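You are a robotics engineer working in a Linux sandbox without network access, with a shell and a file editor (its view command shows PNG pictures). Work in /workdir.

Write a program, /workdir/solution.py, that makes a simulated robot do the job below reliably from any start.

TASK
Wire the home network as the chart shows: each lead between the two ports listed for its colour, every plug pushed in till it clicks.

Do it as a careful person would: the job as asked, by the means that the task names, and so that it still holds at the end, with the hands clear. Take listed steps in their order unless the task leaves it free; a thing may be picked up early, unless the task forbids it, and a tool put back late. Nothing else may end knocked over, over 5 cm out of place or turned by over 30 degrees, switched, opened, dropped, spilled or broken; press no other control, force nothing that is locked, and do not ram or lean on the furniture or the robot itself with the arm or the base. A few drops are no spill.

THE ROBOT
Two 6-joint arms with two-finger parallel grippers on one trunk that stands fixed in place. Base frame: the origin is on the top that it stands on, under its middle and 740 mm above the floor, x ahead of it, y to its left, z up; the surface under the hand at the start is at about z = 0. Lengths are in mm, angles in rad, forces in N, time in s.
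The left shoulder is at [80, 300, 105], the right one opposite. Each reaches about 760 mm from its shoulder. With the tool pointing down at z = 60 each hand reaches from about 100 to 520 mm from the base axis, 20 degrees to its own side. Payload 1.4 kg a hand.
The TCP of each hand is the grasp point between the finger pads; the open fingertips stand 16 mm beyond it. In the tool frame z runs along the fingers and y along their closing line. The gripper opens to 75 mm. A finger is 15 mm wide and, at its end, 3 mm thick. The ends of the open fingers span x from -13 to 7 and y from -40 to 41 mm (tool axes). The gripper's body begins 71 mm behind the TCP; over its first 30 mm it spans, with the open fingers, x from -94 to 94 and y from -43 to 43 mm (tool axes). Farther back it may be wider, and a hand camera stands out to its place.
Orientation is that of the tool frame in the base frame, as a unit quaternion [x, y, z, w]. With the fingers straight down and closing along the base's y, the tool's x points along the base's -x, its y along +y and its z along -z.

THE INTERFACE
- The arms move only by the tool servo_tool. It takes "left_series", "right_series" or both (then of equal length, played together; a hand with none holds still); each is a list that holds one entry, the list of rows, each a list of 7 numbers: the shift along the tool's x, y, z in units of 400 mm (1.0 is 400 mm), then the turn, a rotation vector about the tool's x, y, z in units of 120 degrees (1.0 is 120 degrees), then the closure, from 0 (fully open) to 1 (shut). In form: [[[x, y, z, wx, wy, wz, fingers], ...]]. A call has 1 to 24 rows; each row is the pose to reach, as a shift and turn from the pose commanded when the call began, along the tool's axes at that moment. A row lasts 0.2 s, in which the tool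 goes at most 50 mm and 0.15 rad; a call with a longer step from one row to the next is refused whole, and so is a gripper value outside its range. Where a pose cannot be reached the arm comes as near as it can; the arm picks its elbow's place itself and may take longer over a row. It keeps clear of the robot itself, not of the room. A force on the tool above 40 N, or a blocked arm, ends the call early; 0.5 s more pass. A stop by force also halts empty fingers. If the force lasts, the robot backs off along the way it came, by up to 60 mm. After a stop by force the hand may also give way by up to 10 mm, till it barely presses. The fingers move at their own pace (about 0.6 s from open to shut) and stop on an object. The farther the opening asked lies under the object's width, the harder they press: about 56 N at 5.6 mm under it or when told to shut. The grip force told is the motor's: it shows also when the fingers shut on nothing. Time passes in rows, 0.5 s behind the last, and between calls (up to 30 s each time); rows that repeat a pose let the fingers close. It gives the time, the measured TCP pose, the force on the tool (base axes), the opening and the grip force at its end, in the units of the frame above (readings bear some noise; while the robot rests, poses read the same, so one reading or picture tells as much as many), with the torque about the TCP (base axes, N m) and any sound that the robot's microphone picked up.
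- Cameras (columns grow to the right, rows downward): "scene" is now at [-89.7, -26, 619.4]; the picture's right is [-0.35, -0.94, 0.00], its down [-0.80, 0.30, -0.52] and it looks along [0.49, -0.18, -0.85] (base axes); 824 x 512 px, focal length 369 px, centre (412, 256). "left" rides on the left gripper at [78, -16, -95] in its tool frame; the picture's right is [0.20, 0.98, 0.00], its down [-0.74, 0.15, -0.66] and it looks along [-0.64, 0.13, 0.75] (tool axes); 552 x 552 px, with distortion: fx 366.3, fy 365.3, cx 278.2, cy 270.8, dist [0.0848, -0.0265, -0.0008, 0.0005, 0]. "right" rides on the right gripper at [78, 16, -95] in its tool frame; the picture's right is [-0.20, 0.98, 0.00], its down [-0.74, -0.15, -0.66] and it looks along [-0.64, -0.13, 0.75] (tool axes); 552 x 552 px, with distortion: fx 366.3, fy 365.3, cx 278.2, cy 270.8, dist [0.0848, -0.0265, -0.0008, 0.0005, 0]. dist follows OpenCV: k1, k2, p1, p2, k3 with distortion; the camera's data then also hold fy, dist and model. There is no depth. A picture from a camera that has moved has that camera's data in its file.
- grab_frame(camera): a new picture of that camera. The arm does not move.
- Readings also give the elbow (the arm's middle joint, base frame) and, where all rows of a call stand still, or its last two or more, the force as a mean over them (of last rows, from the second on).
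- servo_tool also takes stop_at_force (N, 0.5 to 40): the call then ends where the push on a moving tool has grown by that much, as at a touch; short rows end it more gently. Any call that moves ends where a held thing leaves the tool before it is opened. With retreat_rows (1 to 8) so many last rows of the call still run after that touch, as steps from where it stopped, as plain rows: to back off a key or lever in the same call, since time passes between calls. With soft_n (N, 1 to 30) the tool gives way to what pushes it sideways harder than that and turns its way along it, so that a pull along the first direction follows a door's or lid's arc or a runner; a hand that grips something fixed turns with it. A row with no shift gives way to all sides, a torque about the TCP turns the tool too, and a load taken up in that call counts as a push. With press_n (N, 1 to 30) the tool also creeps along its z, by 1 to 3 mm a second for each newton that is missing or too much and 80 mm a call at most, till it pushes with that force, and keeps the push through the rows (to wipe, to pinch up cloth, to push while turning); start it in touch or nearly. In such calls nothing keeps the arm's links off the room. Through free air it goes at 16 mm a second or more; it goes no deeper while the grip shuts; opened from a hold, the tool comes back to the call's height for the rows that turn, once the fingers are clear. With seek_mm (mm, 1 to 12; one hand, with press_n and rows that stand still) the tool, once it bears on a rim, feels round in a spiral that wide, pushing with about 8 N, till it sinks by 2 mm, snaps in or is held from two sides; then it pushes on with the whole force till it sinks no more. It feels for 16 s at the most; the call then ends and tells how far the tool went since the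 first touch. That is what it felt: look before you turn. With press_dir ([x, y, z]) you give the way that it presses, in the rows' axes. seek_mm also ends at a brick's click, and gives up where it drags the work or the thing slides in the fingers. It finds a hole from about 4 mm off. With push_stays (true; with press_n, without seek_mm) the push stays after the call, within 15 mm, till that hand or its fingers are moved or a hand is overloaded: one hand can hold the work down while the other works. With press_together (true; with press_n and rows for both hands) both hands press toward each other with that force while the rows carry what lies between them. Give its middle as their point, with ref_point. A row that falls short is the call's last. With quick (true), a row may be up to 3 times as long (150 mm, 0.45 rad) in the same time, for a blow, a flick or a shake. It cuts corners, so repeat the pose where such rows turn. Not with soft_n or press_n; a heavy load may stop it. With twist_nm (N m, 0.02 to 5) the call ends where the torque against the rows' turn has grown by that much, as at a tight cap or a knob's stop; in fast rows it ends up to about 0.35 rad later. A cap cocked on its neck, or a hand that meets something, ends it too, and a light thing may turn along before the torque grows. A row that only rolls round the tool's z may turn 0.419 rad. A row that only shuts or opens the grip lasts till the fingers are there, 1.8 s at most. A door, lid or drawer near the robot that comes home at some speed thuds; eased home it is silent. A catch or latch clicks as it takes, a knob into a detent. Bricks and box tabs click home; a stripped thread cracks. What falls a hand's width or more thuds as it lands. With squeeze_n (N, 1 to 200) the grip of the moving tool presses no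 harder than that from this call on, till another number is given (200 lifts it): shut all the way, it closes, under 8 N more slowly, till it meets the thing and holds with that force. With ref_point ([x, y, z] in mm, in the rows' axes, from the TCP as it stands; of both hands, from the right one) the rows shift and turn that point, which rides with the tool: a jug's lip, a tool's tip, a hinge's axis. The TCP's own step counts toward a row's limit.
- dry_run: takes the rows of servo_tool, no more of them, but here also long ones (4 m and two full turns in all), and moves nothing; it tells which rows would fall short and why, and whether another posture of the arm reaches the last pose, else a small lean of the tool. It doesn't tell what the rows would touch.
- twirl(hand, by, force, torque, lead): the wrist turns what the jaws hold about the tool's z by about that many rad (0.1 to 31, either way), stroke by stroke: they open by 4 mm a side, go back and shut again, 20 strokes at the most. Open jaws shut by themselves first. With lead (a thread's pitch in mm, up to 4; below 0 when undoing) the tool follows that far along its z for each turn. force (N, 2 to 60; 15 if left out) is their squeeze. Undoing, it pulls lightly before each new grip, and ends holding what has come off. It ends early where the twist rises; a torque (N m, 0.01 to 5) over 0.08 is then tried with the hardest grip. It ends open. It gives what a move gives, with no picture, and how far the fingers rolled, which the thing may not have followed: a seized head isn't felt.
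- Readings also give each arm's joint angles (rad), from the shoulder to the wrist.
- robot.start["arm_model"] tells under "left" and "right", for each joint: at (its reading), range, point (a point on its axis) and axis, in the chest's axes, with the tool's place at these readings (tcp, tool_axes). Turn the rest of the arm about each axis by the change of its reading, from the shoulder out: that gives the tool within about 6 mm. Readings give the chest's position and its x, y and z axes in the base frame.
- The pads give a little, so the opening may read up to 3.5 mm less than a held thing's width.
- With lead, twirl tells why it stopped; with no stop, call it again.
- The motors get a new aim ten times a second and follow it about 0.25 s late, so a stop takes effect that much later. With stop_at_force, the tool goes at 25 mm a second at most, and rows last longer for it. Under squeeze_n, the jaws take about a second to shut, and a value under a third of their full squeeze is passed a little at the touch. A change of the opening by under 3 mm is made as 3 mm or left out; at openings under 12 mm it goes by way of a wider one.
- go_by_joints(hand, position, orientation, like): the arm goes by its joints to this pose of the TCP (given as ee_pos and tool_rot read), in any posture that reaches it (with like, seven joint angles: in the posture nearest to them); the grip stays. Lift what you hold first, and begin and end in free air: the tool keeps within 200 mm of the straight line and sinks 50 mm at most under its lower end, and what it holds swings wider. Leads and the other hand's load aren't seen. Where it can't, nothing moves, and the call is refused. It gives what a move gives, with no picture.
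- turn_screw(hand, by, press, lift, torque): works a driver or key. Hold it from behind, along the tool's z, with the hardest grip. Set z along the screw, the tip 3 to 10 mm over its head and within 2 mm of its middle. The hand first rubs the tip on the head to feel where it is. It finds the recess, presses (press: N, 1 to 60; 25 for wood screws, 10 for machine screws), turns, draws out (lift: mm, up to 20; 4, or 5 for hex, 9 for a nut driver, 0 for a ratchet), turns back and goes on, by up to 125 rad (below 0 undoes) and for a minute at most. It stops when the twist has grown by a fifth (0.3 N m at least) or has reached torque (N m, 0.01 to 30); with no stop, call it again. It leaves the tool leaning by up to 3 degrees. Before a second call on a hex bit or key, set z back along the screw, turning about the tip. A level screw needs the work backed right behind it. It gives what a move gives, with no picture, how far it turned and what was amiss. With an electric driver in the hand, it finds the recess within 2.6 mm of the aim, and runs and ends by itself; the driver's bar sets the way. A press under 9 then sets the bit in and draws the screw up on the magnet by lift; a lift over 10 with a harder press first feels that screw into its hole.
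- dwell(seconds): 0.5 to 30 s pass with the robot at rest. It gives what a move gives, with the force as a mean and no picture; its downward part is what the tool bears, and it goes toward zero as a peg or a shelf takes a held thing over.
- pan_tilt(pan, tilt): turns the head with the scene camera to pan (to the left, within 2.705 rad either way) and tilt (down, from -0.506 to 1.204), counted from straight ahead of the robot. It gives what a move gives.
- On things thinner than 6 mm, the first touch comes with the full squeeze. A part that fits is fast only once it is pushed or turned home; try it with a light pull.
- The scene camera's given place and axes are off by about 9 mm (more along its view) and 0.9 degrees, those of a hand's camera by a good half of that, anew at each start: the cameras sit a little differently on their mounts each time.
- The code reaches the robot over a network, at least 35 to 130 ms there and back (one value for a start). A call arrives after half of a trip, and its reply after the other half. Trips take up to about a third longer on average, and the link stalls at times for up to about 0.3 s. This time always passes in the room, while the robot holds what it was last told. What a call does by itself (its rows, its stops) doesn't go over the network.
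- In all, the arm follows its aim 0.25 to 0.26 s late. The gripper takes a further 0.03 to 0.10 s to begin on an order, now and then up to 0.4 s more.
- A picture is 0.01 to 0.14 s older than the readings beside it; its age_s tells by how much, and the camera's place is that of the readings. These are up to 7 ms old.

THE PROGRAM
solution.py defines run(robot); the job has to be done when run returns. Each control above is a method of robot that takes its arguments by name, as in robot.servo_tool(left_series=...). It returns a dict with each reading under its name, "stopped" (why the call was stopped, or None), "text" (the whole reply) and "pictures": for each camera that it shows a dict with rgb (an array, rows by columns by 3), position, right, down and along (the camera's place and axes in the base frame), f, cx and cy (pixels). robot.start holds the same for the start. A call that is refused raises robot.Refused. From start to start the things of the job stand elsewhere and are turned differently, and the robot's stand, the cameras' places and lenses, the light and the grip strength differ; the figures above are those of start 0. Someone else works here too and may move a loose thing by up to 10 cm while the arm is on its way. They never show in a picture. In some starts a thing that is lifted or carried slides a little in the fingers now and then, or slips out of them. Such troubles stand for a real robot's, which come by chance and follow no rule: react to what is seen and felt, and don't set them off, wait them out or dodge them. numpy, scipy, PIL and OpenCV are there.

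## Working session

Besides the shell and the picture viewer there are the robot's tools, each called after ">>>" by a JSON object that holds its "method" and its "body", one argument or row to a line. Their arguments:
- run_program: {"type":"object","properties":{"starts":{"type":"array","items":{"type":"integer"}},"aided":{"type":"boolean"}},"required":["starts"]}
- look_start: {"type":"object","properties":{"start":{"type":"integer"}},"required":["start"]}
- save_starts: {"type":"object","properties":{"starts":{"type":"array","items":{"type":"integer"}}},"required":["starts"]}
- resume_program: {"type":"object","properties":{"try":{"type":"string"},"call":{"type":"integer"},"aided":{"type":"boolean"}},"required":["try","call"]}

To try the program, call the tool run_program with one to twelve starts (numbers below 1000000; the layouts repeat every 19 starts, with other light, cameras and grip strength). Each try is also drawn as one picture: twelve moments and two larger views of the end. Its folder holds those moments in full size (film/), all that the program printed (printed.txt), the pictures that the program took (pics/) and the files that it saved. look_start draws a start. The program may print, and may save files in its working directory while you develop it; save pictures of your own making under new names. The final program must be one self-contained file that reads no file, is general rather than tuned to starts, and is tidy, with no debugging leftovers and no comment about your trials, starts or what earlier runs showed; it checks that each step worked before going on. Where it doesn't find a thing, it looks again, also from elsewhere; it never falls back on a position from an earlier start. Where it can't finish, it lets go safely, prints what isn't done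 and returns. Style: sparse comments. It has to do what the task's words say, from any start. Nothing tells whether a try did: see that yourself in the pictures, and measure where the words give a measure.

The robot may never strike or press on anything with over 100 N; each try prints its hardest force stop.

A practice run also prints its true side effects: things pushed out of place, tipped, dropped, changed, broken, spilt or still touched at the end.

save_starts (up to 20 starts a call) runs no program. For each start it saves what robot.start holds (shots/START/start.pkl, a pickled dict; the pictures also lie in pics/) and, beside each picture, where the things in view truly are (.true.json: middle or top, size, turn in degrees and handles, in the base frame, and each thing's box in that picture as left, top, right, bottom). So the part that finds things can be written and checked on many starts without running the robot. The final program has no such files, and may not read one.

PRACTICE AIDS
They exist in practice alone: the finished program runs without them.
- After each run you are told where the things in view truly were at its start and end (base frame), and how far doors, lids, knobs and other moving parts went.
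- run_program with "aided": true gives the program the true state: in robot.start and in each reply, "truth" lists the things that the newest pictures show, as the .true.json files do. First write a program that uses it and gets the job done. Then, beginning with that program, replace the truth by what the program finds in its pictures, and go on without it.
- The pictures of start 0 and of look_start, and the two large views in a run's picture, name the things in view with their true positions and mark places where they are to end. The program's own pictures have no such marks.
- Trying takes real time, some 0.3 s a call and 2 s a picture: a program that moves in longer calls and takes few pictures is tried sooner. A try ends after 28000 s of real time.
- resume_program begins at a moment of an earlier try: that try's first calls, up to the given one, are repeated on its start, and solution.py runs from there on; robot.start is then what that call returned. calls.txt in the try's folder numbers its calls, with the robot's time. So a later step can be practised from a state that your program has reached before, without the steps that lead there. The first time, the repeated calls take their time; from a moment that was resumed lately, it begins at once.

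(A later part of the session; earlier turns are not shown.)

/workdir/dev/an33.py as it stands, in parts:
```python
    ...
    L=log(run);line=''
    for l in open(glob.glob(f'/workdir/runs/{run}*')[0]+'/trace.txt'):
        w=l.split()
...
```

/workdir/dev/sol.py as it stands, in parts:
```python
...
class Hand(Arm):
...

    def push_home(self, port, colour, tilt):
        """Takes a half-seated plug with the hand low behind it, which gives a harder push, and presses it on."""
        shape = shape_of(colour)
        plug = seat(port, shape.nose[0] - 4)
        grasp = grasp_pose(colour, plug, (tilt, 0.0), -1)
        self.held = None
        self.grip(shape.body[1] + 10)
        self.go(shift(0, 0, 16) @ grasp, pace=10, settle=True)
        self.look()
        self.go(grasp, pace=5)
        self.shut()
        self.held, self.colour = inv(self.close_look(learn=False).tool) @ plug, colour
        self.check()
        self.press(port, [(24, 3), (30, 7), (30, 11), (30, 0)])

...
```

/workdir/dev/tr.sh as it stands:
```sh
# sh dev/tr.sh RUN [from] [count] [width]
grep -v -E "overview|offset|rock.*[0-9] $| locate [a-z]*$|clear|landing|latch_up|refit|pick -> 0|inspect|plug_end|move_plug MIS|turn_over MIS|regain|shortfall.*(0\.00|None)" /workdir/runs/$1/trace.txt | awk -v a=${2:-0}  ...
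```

```bash
cd /workdir; cat > dev/su.py <<'E'
# python3 su.py RUN [from] [count] [colour]: one line per pick; runs of clean insertions are folded
import sys,re,glob
run=sys.argv[1];a=int(sys.argv[2]) if len(sys.argv)>2 else 0;n=int(sys.argv[3]) if len(sys.argv)>3 else 40;only=sys.argv[4] if len(sys.argv)>4 else None
def P(s):
    v=[float(x) for x in s.replace('|','').split()];return '<%.0f %.0f %.0f|%.0f %.0f>'%tuple(v[:5])
out=[];cur=None;prev=False
for l in open(glob.glob(f'/workdir/runs/{run}*')[0]+'/trace.txt'):
    w=l.split()
    if len(w)<3 or not w[0].isdigit(): continue
    k=int(w[0]);m=re.findall(r'<(.*?)>',l)
    if 'MISHAP' in l:
        if not prev and out: out[-1]+=' !!'+w[2]+':'+l.split('MISHAP')[1].strip().replace('the ','').replace('plug ','')[:16]
        prev=True;continue
    prev=False
    if w[2]=='pick' and w[3] in 'LR':
        h=re.search(r'\(([-\d.]+),([-\d.]+)\)',l).groups()
        out.append(f'{k} {w[4]} {w[3]} {P(m[0])}'+(' light' if float(h[0])<.3 else '')+(' h%.0f'%(float(h[1])*57.3) if float(h[1]) else '')+(' ANY' if 'ANY' in l else ''))
    elif not out: continue
    elif w[2]=='fingers':
        v=w[4].strip('()').split(',');out[-1]+=(' at%s'%v[0] if v[0]!='0' else '')+(' shallow' if v[1]!='0' else '')+(' room%.1f'%float(v[4]) if float(v[4])<4 else '')+(' COV' if 'COV' in l else '')
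    elif 'LANDED' in l: out[-1]+=' L'
    elif w[2]=='shut': out[-1]+=' w'+w[-1]
    elif w[2]=='pick' and w[3]=='->' and w[4]!='0': out[-1]+=' '+['','SIDE','INV'][int(w[4])]
    elif w[2] in('lay','roll') and w[3] in 'LR': out[-1]+=f' {w[2]}{P(m[-1])}'
    elif w[2]=='plug_in' and w[3] in 'LR': out[-1]+=' > '+w[4][:2]+w[5][:3]
    elif w[2]=='rock': out[-1]+='*' if 'snap' in l else '.'
    elif w[2]=='push_home' and w[3] in 'LR': out[-1]+=' push'
    elif w[2]=='flank' and w[3]=='->': out[-1]+=' flank'+w[4]
    elif w[2]=='mend' and 'MIS' not in l: out[-1]+=' MEND '+w[3][:2]+w[4][:3]
    elif w[2]=='play' and 'STOP' in l: out[-1]+=' STOP'
    elif w[2]=='play' and 'heard' in l: out[-1]+=' ('+l.split('heard')[1].strip()[:14]+')'
    elif w[2]=='shortfall' and w[7] not in('0.00','None') and float(w[7])>1.5: out[-1]+=f' short:{w[4][:2]}{w[5][:3]}={w[7]}'
res=[]
for o in out:
    if int(o.split()[0])<a or only and only not in o: continue
    g=re.fullmatch(r'(\d+) (\w+) [LR] <[^>]*>(?: h\S+| at\S+| COV| ANY)* w\S+ (?:> (\w+)\.*\*|(lay)<[^>]*>)',o)
    if g and not only:
        s=g[2][:3]+'>'+(g[3] or 'lay')
        if res and res[-1].startswith('ok'): res[-1]+=' '+s
        else: res.append('ok '+g[1]+' '+s)
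    else: res.append(o)
print('\n'.join(res[:n]))
E
for s in 38 44 43; do echo == $s; python3 dev/su.py 034_start$s 0 45; done
```

```text
== 38
ok 153 gre>lay pur>sw7 pur>paC pin>sw6 pin>paE
370 teal R <-123 -426 5|-2 -2> at6 room3.3 w13.0 > sw8.*
ok 418 tea>lay bla>baUSB
491 black R <-60 -332 1|48 0> w15.0 > seUSB..... push w14.8*
ok 545 tea>seLAN blu>paD
636 blue R <-120 -62 9|63 1> at6 room0.6 w13.1 > sw5.... push w12.9*
ok 694 ora>paA ora>sw4 red>lay yel>sw1 yel>fiLAN
896 red L <-185 231 3|-3 -2> w13.0 > moLAN.... push w0.0 !!push_home:slipped
ok 996 red>moLAN red>fiWAN
1081 green R <-163 -109 6|8 -1> ANY at-36 w2.9 SIDE lay<-200 40 6|48 0>
1106 green R <-148 -116 3|-0 1> at-2 room2.6 w13.1 > paB.*
ok 1154 gre>sw3
== 44
ok 165 gre>lay pin>lay pur>sw7 pur>paC
369 pink R <-83 -262 4|22 0> room-0.8 !!pick:no room for fing
383 pink R <-83 -262 4|22 0> ANY shallow w13.3 lay<-164 -256 6|0 0>
613 pink L <-165 -264 18|-9 -7> w13.3 > sw6. !!plug_in:missed its port lay<-60 -47 6|-1 0>
1046 pink L <-38 -53 9|-7 -2> ANY w13.3 lay<-200 -288 6|-82 0> STOP
1419 pink L <-202 -282 18|-91 -4> L L L w12.6 > sw6..*
ok 1468 pin>lay pin>paE tea>sw8
1604 teal R <-87 -419 2|-77 1> light ANY w13.3 lay<-152 -352 6|-77 0>
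1705 black R <-92 -351 6|24 4> room1.2 w0.0 STOP !!pick:grip missed
ok 1738 bla>baUSB
1776 black R <-108 -317 1|67 -0> w14.8 > seUSB.... push w15.2*
1827 teal R <-170 -349 7|-84 -1> h22 w12.9 > seLAN.... push w12.9*
1892 blue R <-102 -17 11|-0 -3> room3.5 w12.9 > paD.*
ok 1936 blu>sw5 ora>paA ora>sw4 red>lay red>lay
2158 yellow L <-18 311 6|20 -2> room3.1 w12.9 > sw1..*
2202 yellow L <-69 300 0|59 -3> at4 room0.1 !!pick:no room for fing
2209 yellow L <-69 300 0|59 -3> ANY at15 room2.8 w12.9 lay<-44 192 6|35 0>
ok 2240 yel>fiLAN red>lay red>moLAN
2374 red L <-184 108 5|-92 0> at2 room-0.8 !!pick:no room for fing
2382 red L <-184 108 5|-92 0> ANY shallow w12.9 lay<-44 224 6|-35 0>
ok 2406 red>fiWAN
2456 green R <-266 -87 6|-8 -3> room2.1 w12.9 > paB..*
ok 2503 gre>lay gre>sw3
== 43
ok 155 gre>lay pur>sw7 pur>paC pin>sw6 pin>paE tea>sw8 bla>baUSB
462 black R <-44 -314 -1|43 0> at6 COV w15.0 > seUSB..... !!plug_in:missed its port lay<-60 -396 4|-0 0>
544 black R <-85 -384 -2|-139 0> light h25 ANY w15.0 lay<-28 -376 4|35 0>
652 black R <-60 -394 -2|113 -1> h-22 !!pick:is not there
744 black R <-62 -394 -1|113 -1> light h-25 ANY w17.0 !!pick:grip missed
830 black R <-61 -401 2|107 1> h-22 at2 room3.0 w14.8 > seUSB........ !!plug_in:missed its port lay<-60 -395 4|-1 0>
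935 black R <-77 -362 5|77 2> COV w1.0 !!pick:grip missed
978 black R <-69 -363 -1|73 7> COV w15.2
1007 black R <-69 -363 -1|73 7> light COV w15.8 roll<-92 -386 44|30 0>
1036 black R <-84 -363 3|94 -1> w5.5 !!pick:grip missed
ok 1083 bla>lay
1122 black R <-38 -375 5|60 1> at-2 w14.8 > seUSB....... !!plug_in:missed its port lay<-60 -395 4|-1 0>
1228 black R <-66 -366 3|69 2> w5.2 !!pick:grip missed
1328 black R <-68 -366 5|70 1> COV w14.8 > seUSB !!plug_in:has shifted betw lay<-60 -399 4|-0 0>
1387 black R <-65 -367 6|69 0> w5.8 !!pick:grip missed
1437 black R <-65 -366 6|70 -0> ANY w5.5 !!pick:grip missed
1483 black R <-64 -366 6|70 0> w4.5 !!pick:grip missed
ok 1534 tea>seLAN blu>paD
1635 blue R <-115 -67 6|62 3> at6 room0.1 !!pick:no room for fing
1642 blue R <-115 -67 6|62 3> ANY at15 room2.1 w13.0 lay<-64 16 6|35 0>
ok 1678 blu>sw5 ora>paA ora>sw4 red>lay yel>sw1 yel>fiLAN
1943 red L <-139 166 5|-1 -2> room-0.8 COV !!pick:no room for fing
1957 red L <-139 166 5|-1 -2> ANY at-41 COV L L L w0.0 !!pick:grip missed
1996 red L <-139 166 4|-1 -1> room-0.8 COV !!pick:no room for fing
2010 red L <-139 166 4|-1 -1> ANY at-41 COV L L L w0.0 !!pick:grip missed
2050 red L <-139 165 4|-1 -2> light ANY at-41 COV L L L w0.0 !!pick:grip missed
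2088 red L <-140 165 5|-1 -1> room-0.8 COV !!pick:no room for fing
2102 red L <-140 165 5|-1 -1> ANY at-41 COV L L L w0.0 !!pick:grip missed
2144 red L <-139 166 5|-1 -1> ANY at-41 COV L L L w0.0 !!pick:grip missed
2185 red L <-139 165 5|-1 -2> light ANY at-41 COV L L L w0.0 !!pick:grip missed
2227 red L <-139 166 5|-1 -1> ANY at-41 COV L L L w0.0 !!pick:grip missed
2269 red L <-140 165 5|-1 -0> ANY at-41 COV L L L w0.0 !!pick:grip missed
2307 red L <-140 165 5|-1 -0> room-0.8 COV !!pick:no room for fing
2321 red L <-140 165 5|-1 -0> light ANY at-41 COV L L L w0.0 !!pick:grip missed
2359 red L <-140 165 5|-1 -1> room-0.8 COV !!pick:no room for fing
2373 red L <-140 165 5|-1 -1> ANY at-41 COV L L L w0.0 !!pick:grip missed
2414 red L <-140 165 5|-1 -1> ANY at-41 COV L L L w0.0 !!pick:grip missed
2454 red L <-140 165 6|-1 -1> room-0.8 COV !!pick:no room for fing
2468 red L <-140 165 6|-1 -1> light ANY at-41 COV L L L w0.0 !!pick:grip missed
2511 red L <-140 165 6|-1 -1> ANY at-41 COV L L L w0.0 !!pick:grip missed
2552 red L <-140 165 5|-1 -1> ANY at-41 COV L L L w0.0 !!pick:grip missed
2595 red L <-140 165 5|-1 -1> light ANY at-41 COV w3.0 SIDE lay<-192 336 6|68 0>
2642 red L <-145 137 3|-7 9> at-2 COV w11.2 SIDE !!flank:is not there
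2702 green R <-165 -123 7|-19 -4> ANY at-36 w2.8 SIDE lay<-200 40 6|33 0>
2719 green R <-175 -130 3|-8 -1> L L L w0.0 !!pick:grip missed
```

```bash
cd /workdir; awk '$1>=462 && $1<=520' runs/034_start43/trace.txt | grep -E "refit|offset|rock" | cut -c1-100;  awk '$1>=857 && $1<=910' runs/034_start43/trace.txt | grep -E "refit|offset" | cut -c1-100| head -8; cd dev; python3 view.py 034_start43 4 0.62 462-497 1940-1975
```

```text
 474  326    refit R -> 0.66 held <24.7 -0.7 0.7 | 1 -0 -0>
 481  331    refit R -> 0.51 held <24.4 -1.2 0.7 | 0 0 0>
 484  331    offset R server USB -> [0.70 -0.79 -1.14] 
 485  340    rock R server USB 12 5 2 -> True -260.0
 487  340    offset R server USB -> [-0.11 -0.76 -0.41] 
 490  340    offset R server USB -> [0.48 0.74 -0.53] 
 491  347    rock R server USB 12 5 2 -> True -267.0
 493  347    offset R server USB -> [-0.21 0.70 0.31] 
 496  347    offset R server USB -> [0.93 0.55 1.34] 
 497  354    rock R server USB 12 5 2 -> True -274.0
 499  354    offset R server USB -> [0.38 0.66 2.20] 
 502  354    offset R server USB -> [0.50 1.37 -1.05] 
 505  354    offset R server USB -> [0.66 0.61 -0.27] 
 506  364    rock R server USB 12 5 2 -> True -266.0
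 508  364    offset R server USB -> [-0.04 0.66 0.66] 
 511  364    offset R server USB -> [0.31 -1.95 -0.36] 
 514  364    offset R server USB -> [1.71 -2.04 3.09] 
 515  375    rock R server USB 12 5 2 -> True -274.0
 517  375    offset R server USB -> [0.95 -2.22 3.73] 
 520  375    offset R server USB -> [-0.15 -0.42 -2.82] 
 862  500    refit R -> 0.60 held <34.4 0.0 3.4 | 0 -2 -0>
 865  500    offset R server USB -> [-0.20 -1.45 -0.36] 
 868  509    offset R server USB -> [-1.20 -1.55 0.14] 
 871  509    offset R server USB -> [0.69 0.79 -0.08] 
 874  516    offset R server USB -> [1.81 0.20 0.54] 
 877  516    offset R server USB -> [2.80 0.34 0.07] 
 880  523    offset R server USB -> [2.20 0.13 0.33] 
 883  523    offset R server USB -> [3.21 0.28 0.18] 
```

View /workdir/v/m.png

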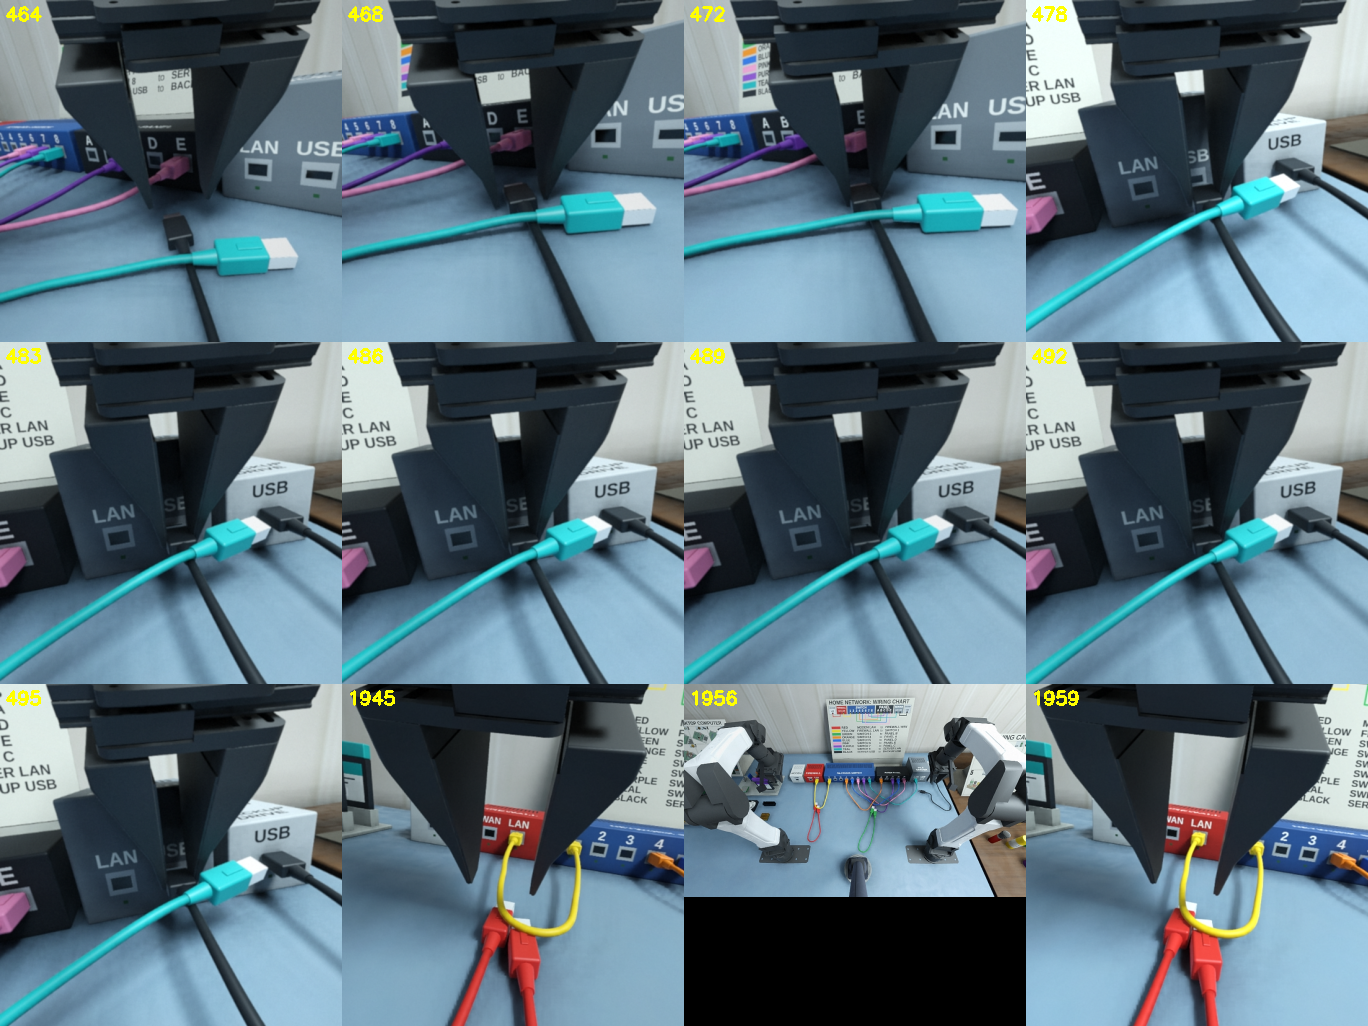

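```bash
cd /workdir && wc -l src/* && cat src/h_task*
```

```text
  150 src/a_geom.py
  203 src/b_edges.py
   56 src/c_fingers.py
  327 src/d_plugs.py
   43 src/e_kin.py
  198 src/f_arm.py
  397 src/g_hand.py
  386 src/h_task.py
 1760 total


# ---------------------------------------------------------------- the job

LEFT, RIGHT = 0, 1
# The leads in their order, each with the end that goes first and how many of its ends are in after that step.
STEPS = [("purple", LEFT, 2), ("pink", LEFT, 2), ("teal", LEFT, 1), ("black", RIGHT, 2), ("teal", LEFT, 2),
         ("blue", RIGHT, 2), ("orange", RIGHT, 2), ("yellow", RIGHT, 2), ("red", LEFT, 2), ("green", RIGHT, 2)]
FIRST_LOOKS = {
    "left": [(-110, 250, 90, 0, 10), (-150, 140, 110, -10, 0), (-120, 30, 90, 5, 20), (-60, 180, 70, 12, 28)],
    "right": [(-110, -260, 90, 0, 10), (-150, -130, 110, 10, 0), (-150, -400, 110, -5, 0), (-60, -330, 70, -12, 28)],
}
TABLE = (-330, 0, -520, 380)
CARRY = 85.0
SURE = 0.5


def cord_length(colour):
    return 270.0 if colour in ("red", "yellow", "black") else 350.0


def leg_length(colour):
    """From a nose to the bend in the middle of the lead."""
    return cord_length(colour) / 2 + 25


def off_bow(colour, points):
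    """How far these points lie outside the bow that the lead makes once it is plugged in."""
    left, right = (PORTS[port] for port in CHART[colour])
    half = (left - right) / 2
    depth = 37 + cord_length(colour) / 2 - 0.42 * half - 0.0012 * half ** 2
    radius = min(half, depth - 45)
    past = np.stack([-points[..., 0] - depth, np.abs(points[..., 1] - (left + right) / 2) - half], -1) + radius
    return np.linalg.norm(np.maximum(past, 0), axis=-1) + np.minimum(past.max(-1), 0) - radius


class Sighting:
    def __init__(self, score, plug, fresh=False):
        self.score, self.plug, self.fresh = score, plug, fresh
        self.middle = middle_of(plug)


class Job:
    def __init__(self, robot):
        self.robot, self.plugged, self.loose = robot, {}, {colour: [] for colour in CHART}
        self.first = {colour: first for colour, first, _ in STEPS}
        self.staged, self.rolled, self.landed = set(), {}, {}
        self.failures, self.rebuffs, self.searches = (dict.fromkeys(CHART, 0) for _ in range(3))
        robot.pan_tilt(pan=0.0, tilt=0.95)
        view = View(robot.grab_frame(camera="scene")["pictures"]["scene"])
        guesses = [turn(a * DEG) @ shift(-x, -60) @ view.told for a in (-4, -2, 0, 2, 4) for x in range(370, 551, 20)]
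        self.head = find_row(view, guesses, (160, 15), 12)[0]
        rough = self.head @ inv(view.told)
        self.base = shift(rough[0, 3] + rough[2, 3], rough[1, 3]) @ turn(angles(rough)[0])
        self.hands = [Hand(robot, side, self.base, self.plugged) for side in ("left", "right")]
        for hand in self.hands:
            for view in hand.calibrate(FIRST_LOOKS[hand.side]):
                self.note_plugs(view)
            hand.withdraw()

    def open_ports(self, colour):
        return [port for port in CHART[colour] if port not in self.plugged]

    def bows(self):
        return [colour for colour in CHART if not self.open_ports(colour)]

    def likely(self, colour):
        return [seen for seen in self.loose[colour] if seen.score > 0.22][:len(self.open_ports(colour))]

    def use(self, hand):
        for other in self.hands:
            if other is not hand:
                other.withdraw()
        return hand

    def hands_for(self, y):
        return self.hands if y > self.base[1, 3] else self.hands[::-1]

    def pick(self, hand, colour, plug, hold, places=AT_REAR):
        black = [seen.middle[1] for seen in self.likely("black")] + [PORTS[port] for port in CHART["black"]]
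        return self.use(hand).pick(colour, plug, hold, plug[1, 3] < max(black) + 80, places)

    def note_plugs(self, view, sought=None):
        """Brings the places of the loose plugs up to date."""
        x, y, _ = view.T[:3, 3]
        area = (max(x + 15, TABLE[0]), x + 270, max(y - 170, TABLE[2]), min(y + 170, TABLE[3])) if view.on_hand else TABLE
        for colour in CHART:
            if not self.open_ports(colour) or colour == "black" and not view.on_hand:
                continue
            found = [Sighting(score, plug, view.on_hand) for score, plug in find_plugs(view, colour, area, colour == sought)]
            for old in self.loose[colour]:
                spots = carry(old.plug, [(0, 0, 0), (-20, -8, 0), (-20, 8, 0), (-45, 0, 0)])
                same = [new for new in found if np.linalg.norm(new.middle - old.middle) < 12]
                if view.shows(view.project(spots)).all() and not same:
                    old.score *= 0.6 if not view.on_hand else 0.3 if np.hypot(*spots[0, :2] - (x, y)) < 240 else 0.9
                if not same or old.score > same[0].score and (old.fresh or not view.on_hand):
                    found = [new for new in found if new not in same] + [old]
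            self.loose[colour] = sorted((seen for seen in found if seen.score > 0.12), key=lambda seen: -seen.score)[:4]

    def overview(self):
        for hand in self.hands:
            hand.withdraw()
        self.scene = View(self.robot.grab_frame(camera="scene")["pictures"]["scene"])
        self.scene.T = self.head
        balance(self.scene)
        for port, colour in self.plugged.items():
            hide_plug(self.scene, colour, seat(port, shape_of(colour).nose[0]))
        self.note_plugs(self.scene)

    def look_at(self, x, y, z=90, yaw=0.0, sought=None):
        hand = self.use(self.hands_for(y)[0])
        hand.opening = 70
        hand.travel(hand.within_reach(x - 35 * np.cos(yaw), y - 35 * np.sin(yaw), z, yaw), pace=40, rest=3)
        view = hand.look()
        self.note_plugs(view, sought)
        return view

    def places_to_look(self, colour):
        def unsure(z):
            return [(*seen.middle[:2], z) for seen in self.loose[colour] if not (seen.fresh and seen.score > SURE)][:2]

        middles = [seen.middle[:2] for seen in self.likely(colour)]
        if middles:
            yield *np.mean(middles, 0), 90
        yield from unsure(90)
        self.overview()
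        yield from [(x - 20, y, z) for x, y, z in unsure(110)]
        near = np.mean(middles, 0)[1] if middles else PORTS[self.open_ports(colour)[0]]
        yield from sorted([(x, y, 130) for x in (-90, -220) for y in range(-440, 321, 150)],
                          key=lambda place: abs(place[1] - near))[:4 + 4 * self.searches[colour]]
        yield from unsure(80)

    def locate(self, colour):
        """The loose plugs of a lead, freshly seen, from left to right."""
        count = len(self.open_ports(colour))
        for seen in self.loose[colour]:
            seen.score, seen.fresh = min(seen.score, 0.45), False
        for k, place in enumerate(self.places_to_look(colour)):
            yaw = (0, 20, -20)[(k // 3 + self.searches[colour]) % 3] * DEG
            with suppress(Mishap):
                self.look_at(*place, yaw, colour if k or self.searches[colour] else None)
            if sum(seen.fresh and seen.score > SURE for seen in self.loose[colour]) >= count:
                break
        plugs = [seen.plug for seen in self.likely(colour) if seen.fresh]
        self.searches[colour] = 0 if plugs else self.searches[colour] + 1
        if not plugs:
            raise Mishap("no plug in sight")
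        across = np.mean([T[:3, 1] for T in plugs], 0) + (0, 0.5, 0)
        return sorted(plugs, key=lambda T: -middle_of(T) @ across)

    def expect(self, colour, *plugs):
        """Notes where the loose plugs of a lead should now be."""
        self.loose[colour] = [Sighting(0.45, plug) for plug in plugs if plug is not None]

    def spots(self, colour, wanted, mate, ahead=(), beside=0.0):
        """Places to lay a plug, the best first: near the wanted one, and clear of other leads and their bows."""
        x, y = np.meshgrid(np.arange(-340, 30, 2.0), np.arange(-560, 421, 2.0), indexing="ij")
        grid = np.dstack([x, y, 0 * x + 3])
        taken = np.float32(clutter(self.scene, grid, [c for c in HUES if c != colour]) | (x > -6))
        if mate is not None and not beside:
            along, aside, _ = np.moveaxis(carry(inv(level(mate)), grid), -1, 0)
            taken += 2 * (np.hypot(along + 22, aside) < 16) + (np.abs(along + 80) < 45) * (np.abs(aside) < 5)
        for other in CHART:
            if other != colour:
                for seen in self.likely(other):
                    taken += 2 * (np.linalg.norm(grid - seen.middle, axis=-1) < 16)
                if other in ahead or other in self.bows():
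                    gap = off_bow(other, grid)
                    taken += 5 * (gap < 14) + 0.1 * ramp(gap, 55, 14)
        around = np.moveaxis(np.mgrid[-80:81:2, -80:81:2, 0:1][..., 0], 0, -1) @ turn(heading(wanted))[:3, :3]
        footprint = (np.abs(around[..., 0] + 22) < 25) & (np.abs(around[..., 1] - beside / 2) < 16 + abs(beside) / 2)
        cost = cv2.filter2D(taken, -1, np.float32(footprint)) * 2 + np.hypot(0.5 * (x - wanted[0, 3]), y - wanted[1, 3])
        for port in set(CHART[colour]) & set(self.plugged):
            cost += 20 * np.maximum(np.hypot(x - 12, y - PORTS[port]) - (cord_length(colour) - 50), 0)
        cost[(x < -270) | (x > -20) | (y < -490) | (y > 340) | (x % 4 != 0) | (y % 8 != 0)] = np.inf
        return [lying(colour, x.flat[k], y.flat[k], heading(wanted)) for k in np.argsort(cost, axis=None)[:900]]

    def move_plug(self, colour, plug, mate, wanted, ahead=(), port=None, beside=0.0):
        """Lays a plug somewhere else. With beside, its mate is to follow and lie so far to its left."""
        self.overview()
        holds = LIGHT + FIRM if self.failures[colour] % 3 == 2 else FIRM + LIGHT
        ways = [(hand, hold) for hold in holds for hand in self.hands_for(plug[1, 3]) if hand.takes(colour, plug, hold)]
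        takers = [hand for hand in self.hands if port is None or hand.reaches(grasp_pose(colour, seat(port, 13)))]
        for target in self.spots(colour, wanted, mate, ahead, beside) if ways else []:
            if not any(hand.takes(colour, target, along=-8) for hand in takers):
                continue
            for hand, hold in ways:
                if hand.takes(colour, target, (hold[0], np.pi * (hold[1] == np.pi))):
                    self.pick(hand, colour, plug, hold, ANYWHERE)
                    self.expect(colour, target, target @ shift(0, beside) if beside else mate)
                    route = [raised(level(plug), CARRY)]
                    if beside:
                        route += [raised(shift(*plug[:3, 3]), CARRY + 20)] + [shift(-d, 0, 60) @ target for d in (20, 35)]
                    hand.bring(*route, shift(0, 0, 55) @ target)
                    hand.lay(target)
                    return
        raise Mishap("no place to lay the plug")

    def in_the_way(self, colour, other):
        return [seen.plug for seen in self.likely(colour) if off_bow(other, seen.middle) < 14]

    def clear(self, step):
        """Moves the plugs of later leads out from where this lead will lie."""
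        colour = STEPS[step][0]
        later = [name for name, _, ends in STEPS[step:] if ends == 2]
        tries = dict.fromkeys(CHART, 0)
        self.overview()
        while True:
            waiting = [other for other in CHART if other != colour and tries[other] < 4 and self.in_the_way(other, colour)]
            if not waiting:
                return
            other = min(waiting, key=tries.get)
            tries[other] += 1
            with self.attempt(other):
                plugs = self.locate(other)
                blocking = [T for T in plugs if any(T is block for block in self.in_the_way(other, colour))]
                if blocking:
                    # The plug on the side that the noses point to moves away from its mate.
                    plug = blocking[(tries[other] + (heading(blocking[0]) > 0)) % len(blocking)]
                    ahead = later[:(later + [other]).index(other)]
                    self.park(other, plug, next((T for T in plugs if T is not plug), None), ahead)
                    self.locate(other)

    def park(self, colour, plug, mate, ahead):
        if mate is None:
            return self.move_plug(colour, plug, mate, plug, ahead)
        side = np.sign(middle_of(mate)[1] - middle_of(plug)[1])
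        if any(off_bow(other, middle_of(mate)) < 14 for other in ahead):
            return self.move_plug(colour, plug, mate, shift(*plug[:3, 3]), ahead, beside=40 * side)
        self.move_plug(colour, plug, mate, shift(*mate[:3, 3]) @ shift(0, -44 * side), ahead)

    @contextmanager
    def attempt(self, colour):
        """Where a step fails, the hands put down what they hold."""
        try:
            yield
        except Mishap as mishap:
            self.failures[colour] += 1
            self.rebuffs[colour] += isinstance(mishap, Unseated)
            for hand in self.hands:
                if hand.held is not None:
                    with suppress(Mishap):
                        self.loose[hand.colour].append(Sighting(0.45, hand.put_down()))

    def landing(self, colour, port, mate):
        """Where the mate comes to lie as the other plug goes to this port, and whether that is safe."""
        side, leg = 1 - 2 * (port == CHART[colour][LEFT]), leg_length(colour)
        bend = np.array([13 - leg, PORTS[port] + 20 * side, mate[2, 3]])
        way = middle_of(mate) - bend
        far = np.linalg.norm(way) + 22
        plug = shift(*bend) @ turn(np.arctan2(way[1], way[0])) @ shift(np.clip(far, leg, leg + 60))
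        gap = min((off_bow(other, middle_of(plug)) for other in self.bows()), default=np.inf)
        return plug, gap > 10 + 2 * max(leg - 30 - far, 0) and side * way[1] > 40

    def latch_side(self, colour, plug):
        """Of a plug on its side: positive if its latch points to the left."""
        left = 0.0
        for side in (1, -1):
            hand = next((hand for hand in self.hands_for(plug[1, 3] + 150 * side)
                         if hand.takes(colour, plug, (TILT, -side * ASKANCE))), None)
            if hand:
                left += side * self.use(hand).flank(colour, plug, side)
        return left

    def turn_over(self, colour, plug, mate, lie):
        """Rolls a plug that is not upright a quarter turn. From its back it goes over its mate, like a page."""
        toward = (-70 - plug[1, 3]) if mate is None else (inv(level(plug)) @ mate)[1, 3]
        side, wanted = np.sign(toward), level(plug)
        if lie == ON_SIDE:
            lean = 0.5 * self.rolled.get(colour, 0) + 0.05 * side
            side = np.sign(lean - (self.latch_side(colour, plug) if shape_of(colour) is NETWORK else 0))
        elif mate is not None and abs(toward) < 70:
            wanted = wanted @ shift(0, toward + 50 * side)
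        self.overview()
        landings = self.spots(colour, shift(min(-70 - wanted[0, 3], 0)) @ wanted, mate)[::7]
        for hand in self.hands_for(plug[1, 3] + 100 * side):
            hold = next((hold for hold in LIGHT[:3] if hand.takes(colour, plug, hold)), None)
            route = hold and hand.roll_route(colour, plug, side, landings)
            if route:
                self.pick(hand, colour, plug, hold)
                self.rolled[colour], self.landed[colour], self.rebuffs[colour] = side, middle_of(route[-1]), 0
                self.expect(colour, lying(colour, *route[-1][:2, 3], heading(route[-1])), mate)
                return hand.roll(route)
        raise Cramped("no room to roll the plug")

    def plug_end(self, colour, shuffle):
        """Plugs in one end of a lead, or lays a plug so that this can be done."""
        plugs, ports = self.locate(colour), self.open_ports(colour)
        if colour in self.landed:
            landed = self.landed.pop(colour)
            self.first[colour] = int(np.argmin([np.linalg.norm(middle_of(T) - landed) for T in plugs]))
        end = self.first[colour] % len(ports)
        plug, port = plugs[min(end, len(plugs) - 1)], ports[end]
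        mate = next((T for T in plugs if T is not plug), None)
        side = 1 if port == CHART[colour][LEFT] else -1
        landing = None
        if mate is not None:
            landing, safe = self.landing(colour, port, mate)
            if not safe and colour not in self.staged:
                spot = np.array([min(mate[0, 3], -165) - 35, PORTS[port] - side * (leg_length(colour) + 45)])
                way = spot - carry(mate, (-leg_length(colour), 0, 0))[:2]
                self.move_plug(colour, mate, plug, lying(colour, *spot, np.arctan2(way[1], way[0])))
                self.staged.add(colour)
                return
        ways = [(hand, hold) for hold in FIRM for hand in self.hands_for((plug[1, 3] + 2 * PORTS[port]) / 3)
                if hand.takes(colour, plug, hold) and hand.reaches(grasp_pose(colour, seat(port, 15)))]
        if ways and not shuffle:
            hand, hold = ways[0]
            with suppress(Cramped):
                lie = self.pick(hand, colour, plug, hold)
                # A USB plug shows which way up it is only by not going in.
                if lie != UPRIGHT or shape_of(colour) is USB and self.rebuffs[colour] > 1:
                    hand.let_go(hand.width + 10)
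                    return self.turn_over(colour, plug, mate, lie)
                self.rolled.pop(colour, None)
                self.expect(colour, landing)
                route = [raised(level(plug), CARRY)]
                if mate is not None and abs(mate[1, 3] - plug[1, 3]) < 100:
                    route.append(shift(min(plug[0, 3], -30), plug[1, 3] + np.clip(PORTS[port] - plug[1, 3], -120, 120), CARRY))
                hand.bring(*route, shift(-30, PORTS[port], 72))
                return hand.plug_in(port)
        if len(ports) == 1:
            wanted = lying(colour, -45, PORTS[port] + 15 * side, 35 * DEG * side)
        else:
            wanted = lying(colour, plug[0, 3], plug[1, 3] + 25 * side)
        self.move_plug(colour, plug, mate, wanted, port=port)

    def inspect(self, colours):
        """Looks at the ports of these leads. Notes which are empty, and pushes home a plug that is only part way in."""
        view = None
        for port, colour in sorted(((port, colour) for colour in colours for port in CHART[colour]), key=lambda pair: PORTS[pair[0]]):
            with self.attempt(colour):
                if view is None or abs(view.T[1, 3] - PORTS[port]) > 50:
                    view = self.look_at(0, PORTS[port] + 25, 85)
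                short = shortfall(view, colour, port) if view.placed else 0.0
                if short is None:
                    self.plugged.pop(port, None)
                elif short > 2.5:
                    self.plugged.pop(port, None)
                    self.mend(port, colour)

    def mend(self, port, colour):
        grasp = grasp_pose(colour, seat(port, 8), (44 * DEG, 0.0))
        hand = self.use(max(self.hands_for(PORTS[port]), key=lambda hand: hand.reaches(grasp)))
        hand.opening, hand.clicked = 25, False
        hand.travel(shift(0, 0, 30) @ grasp)
        hand.finish(port, colour)

    def wire(self, colour, ends):
        shuffle = False
        for _ in range(16):
            if 2 - len(self.open_ports(colour)) >= ends:
                return
            before = self.failures[colour]
            with self.attempt(colour):
                self.plug_end(colour, shuffle)
            failed = self.failures[colour] > before
            shuffle = failed and self.failures[colour] % 4 == 2
            if failed:
                self.inspect([colour])
                if self.searches[colour] > 2:
                    return
                if self.failures[colour] % 4 == 0:
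                    self.first[colour] = 1 - self.first[colour]
                    self.rolled.pop(colour, None)

    def run(self):
        for _ in range(3):
            for step, (colour, _, ends) in enumerate(STEPS):
                if ends == 2 and self.open_ports(colour):
                    with self.attempt(colour):
                        self.clear(step)
                self.wire(colour, ends)
            self.inspect(CHART)
            if len(self.bows()) == len(CHART):
                break
        for hand in self.hands:
            with suppress(Mishap):
                hand.withdraw()
        for colour in CHART:
            for port in self.open_ports(colour):
                print(f"Not done: the {colour} lead is not in {port}.")


def run(robot):
    Job(robot).run()
```

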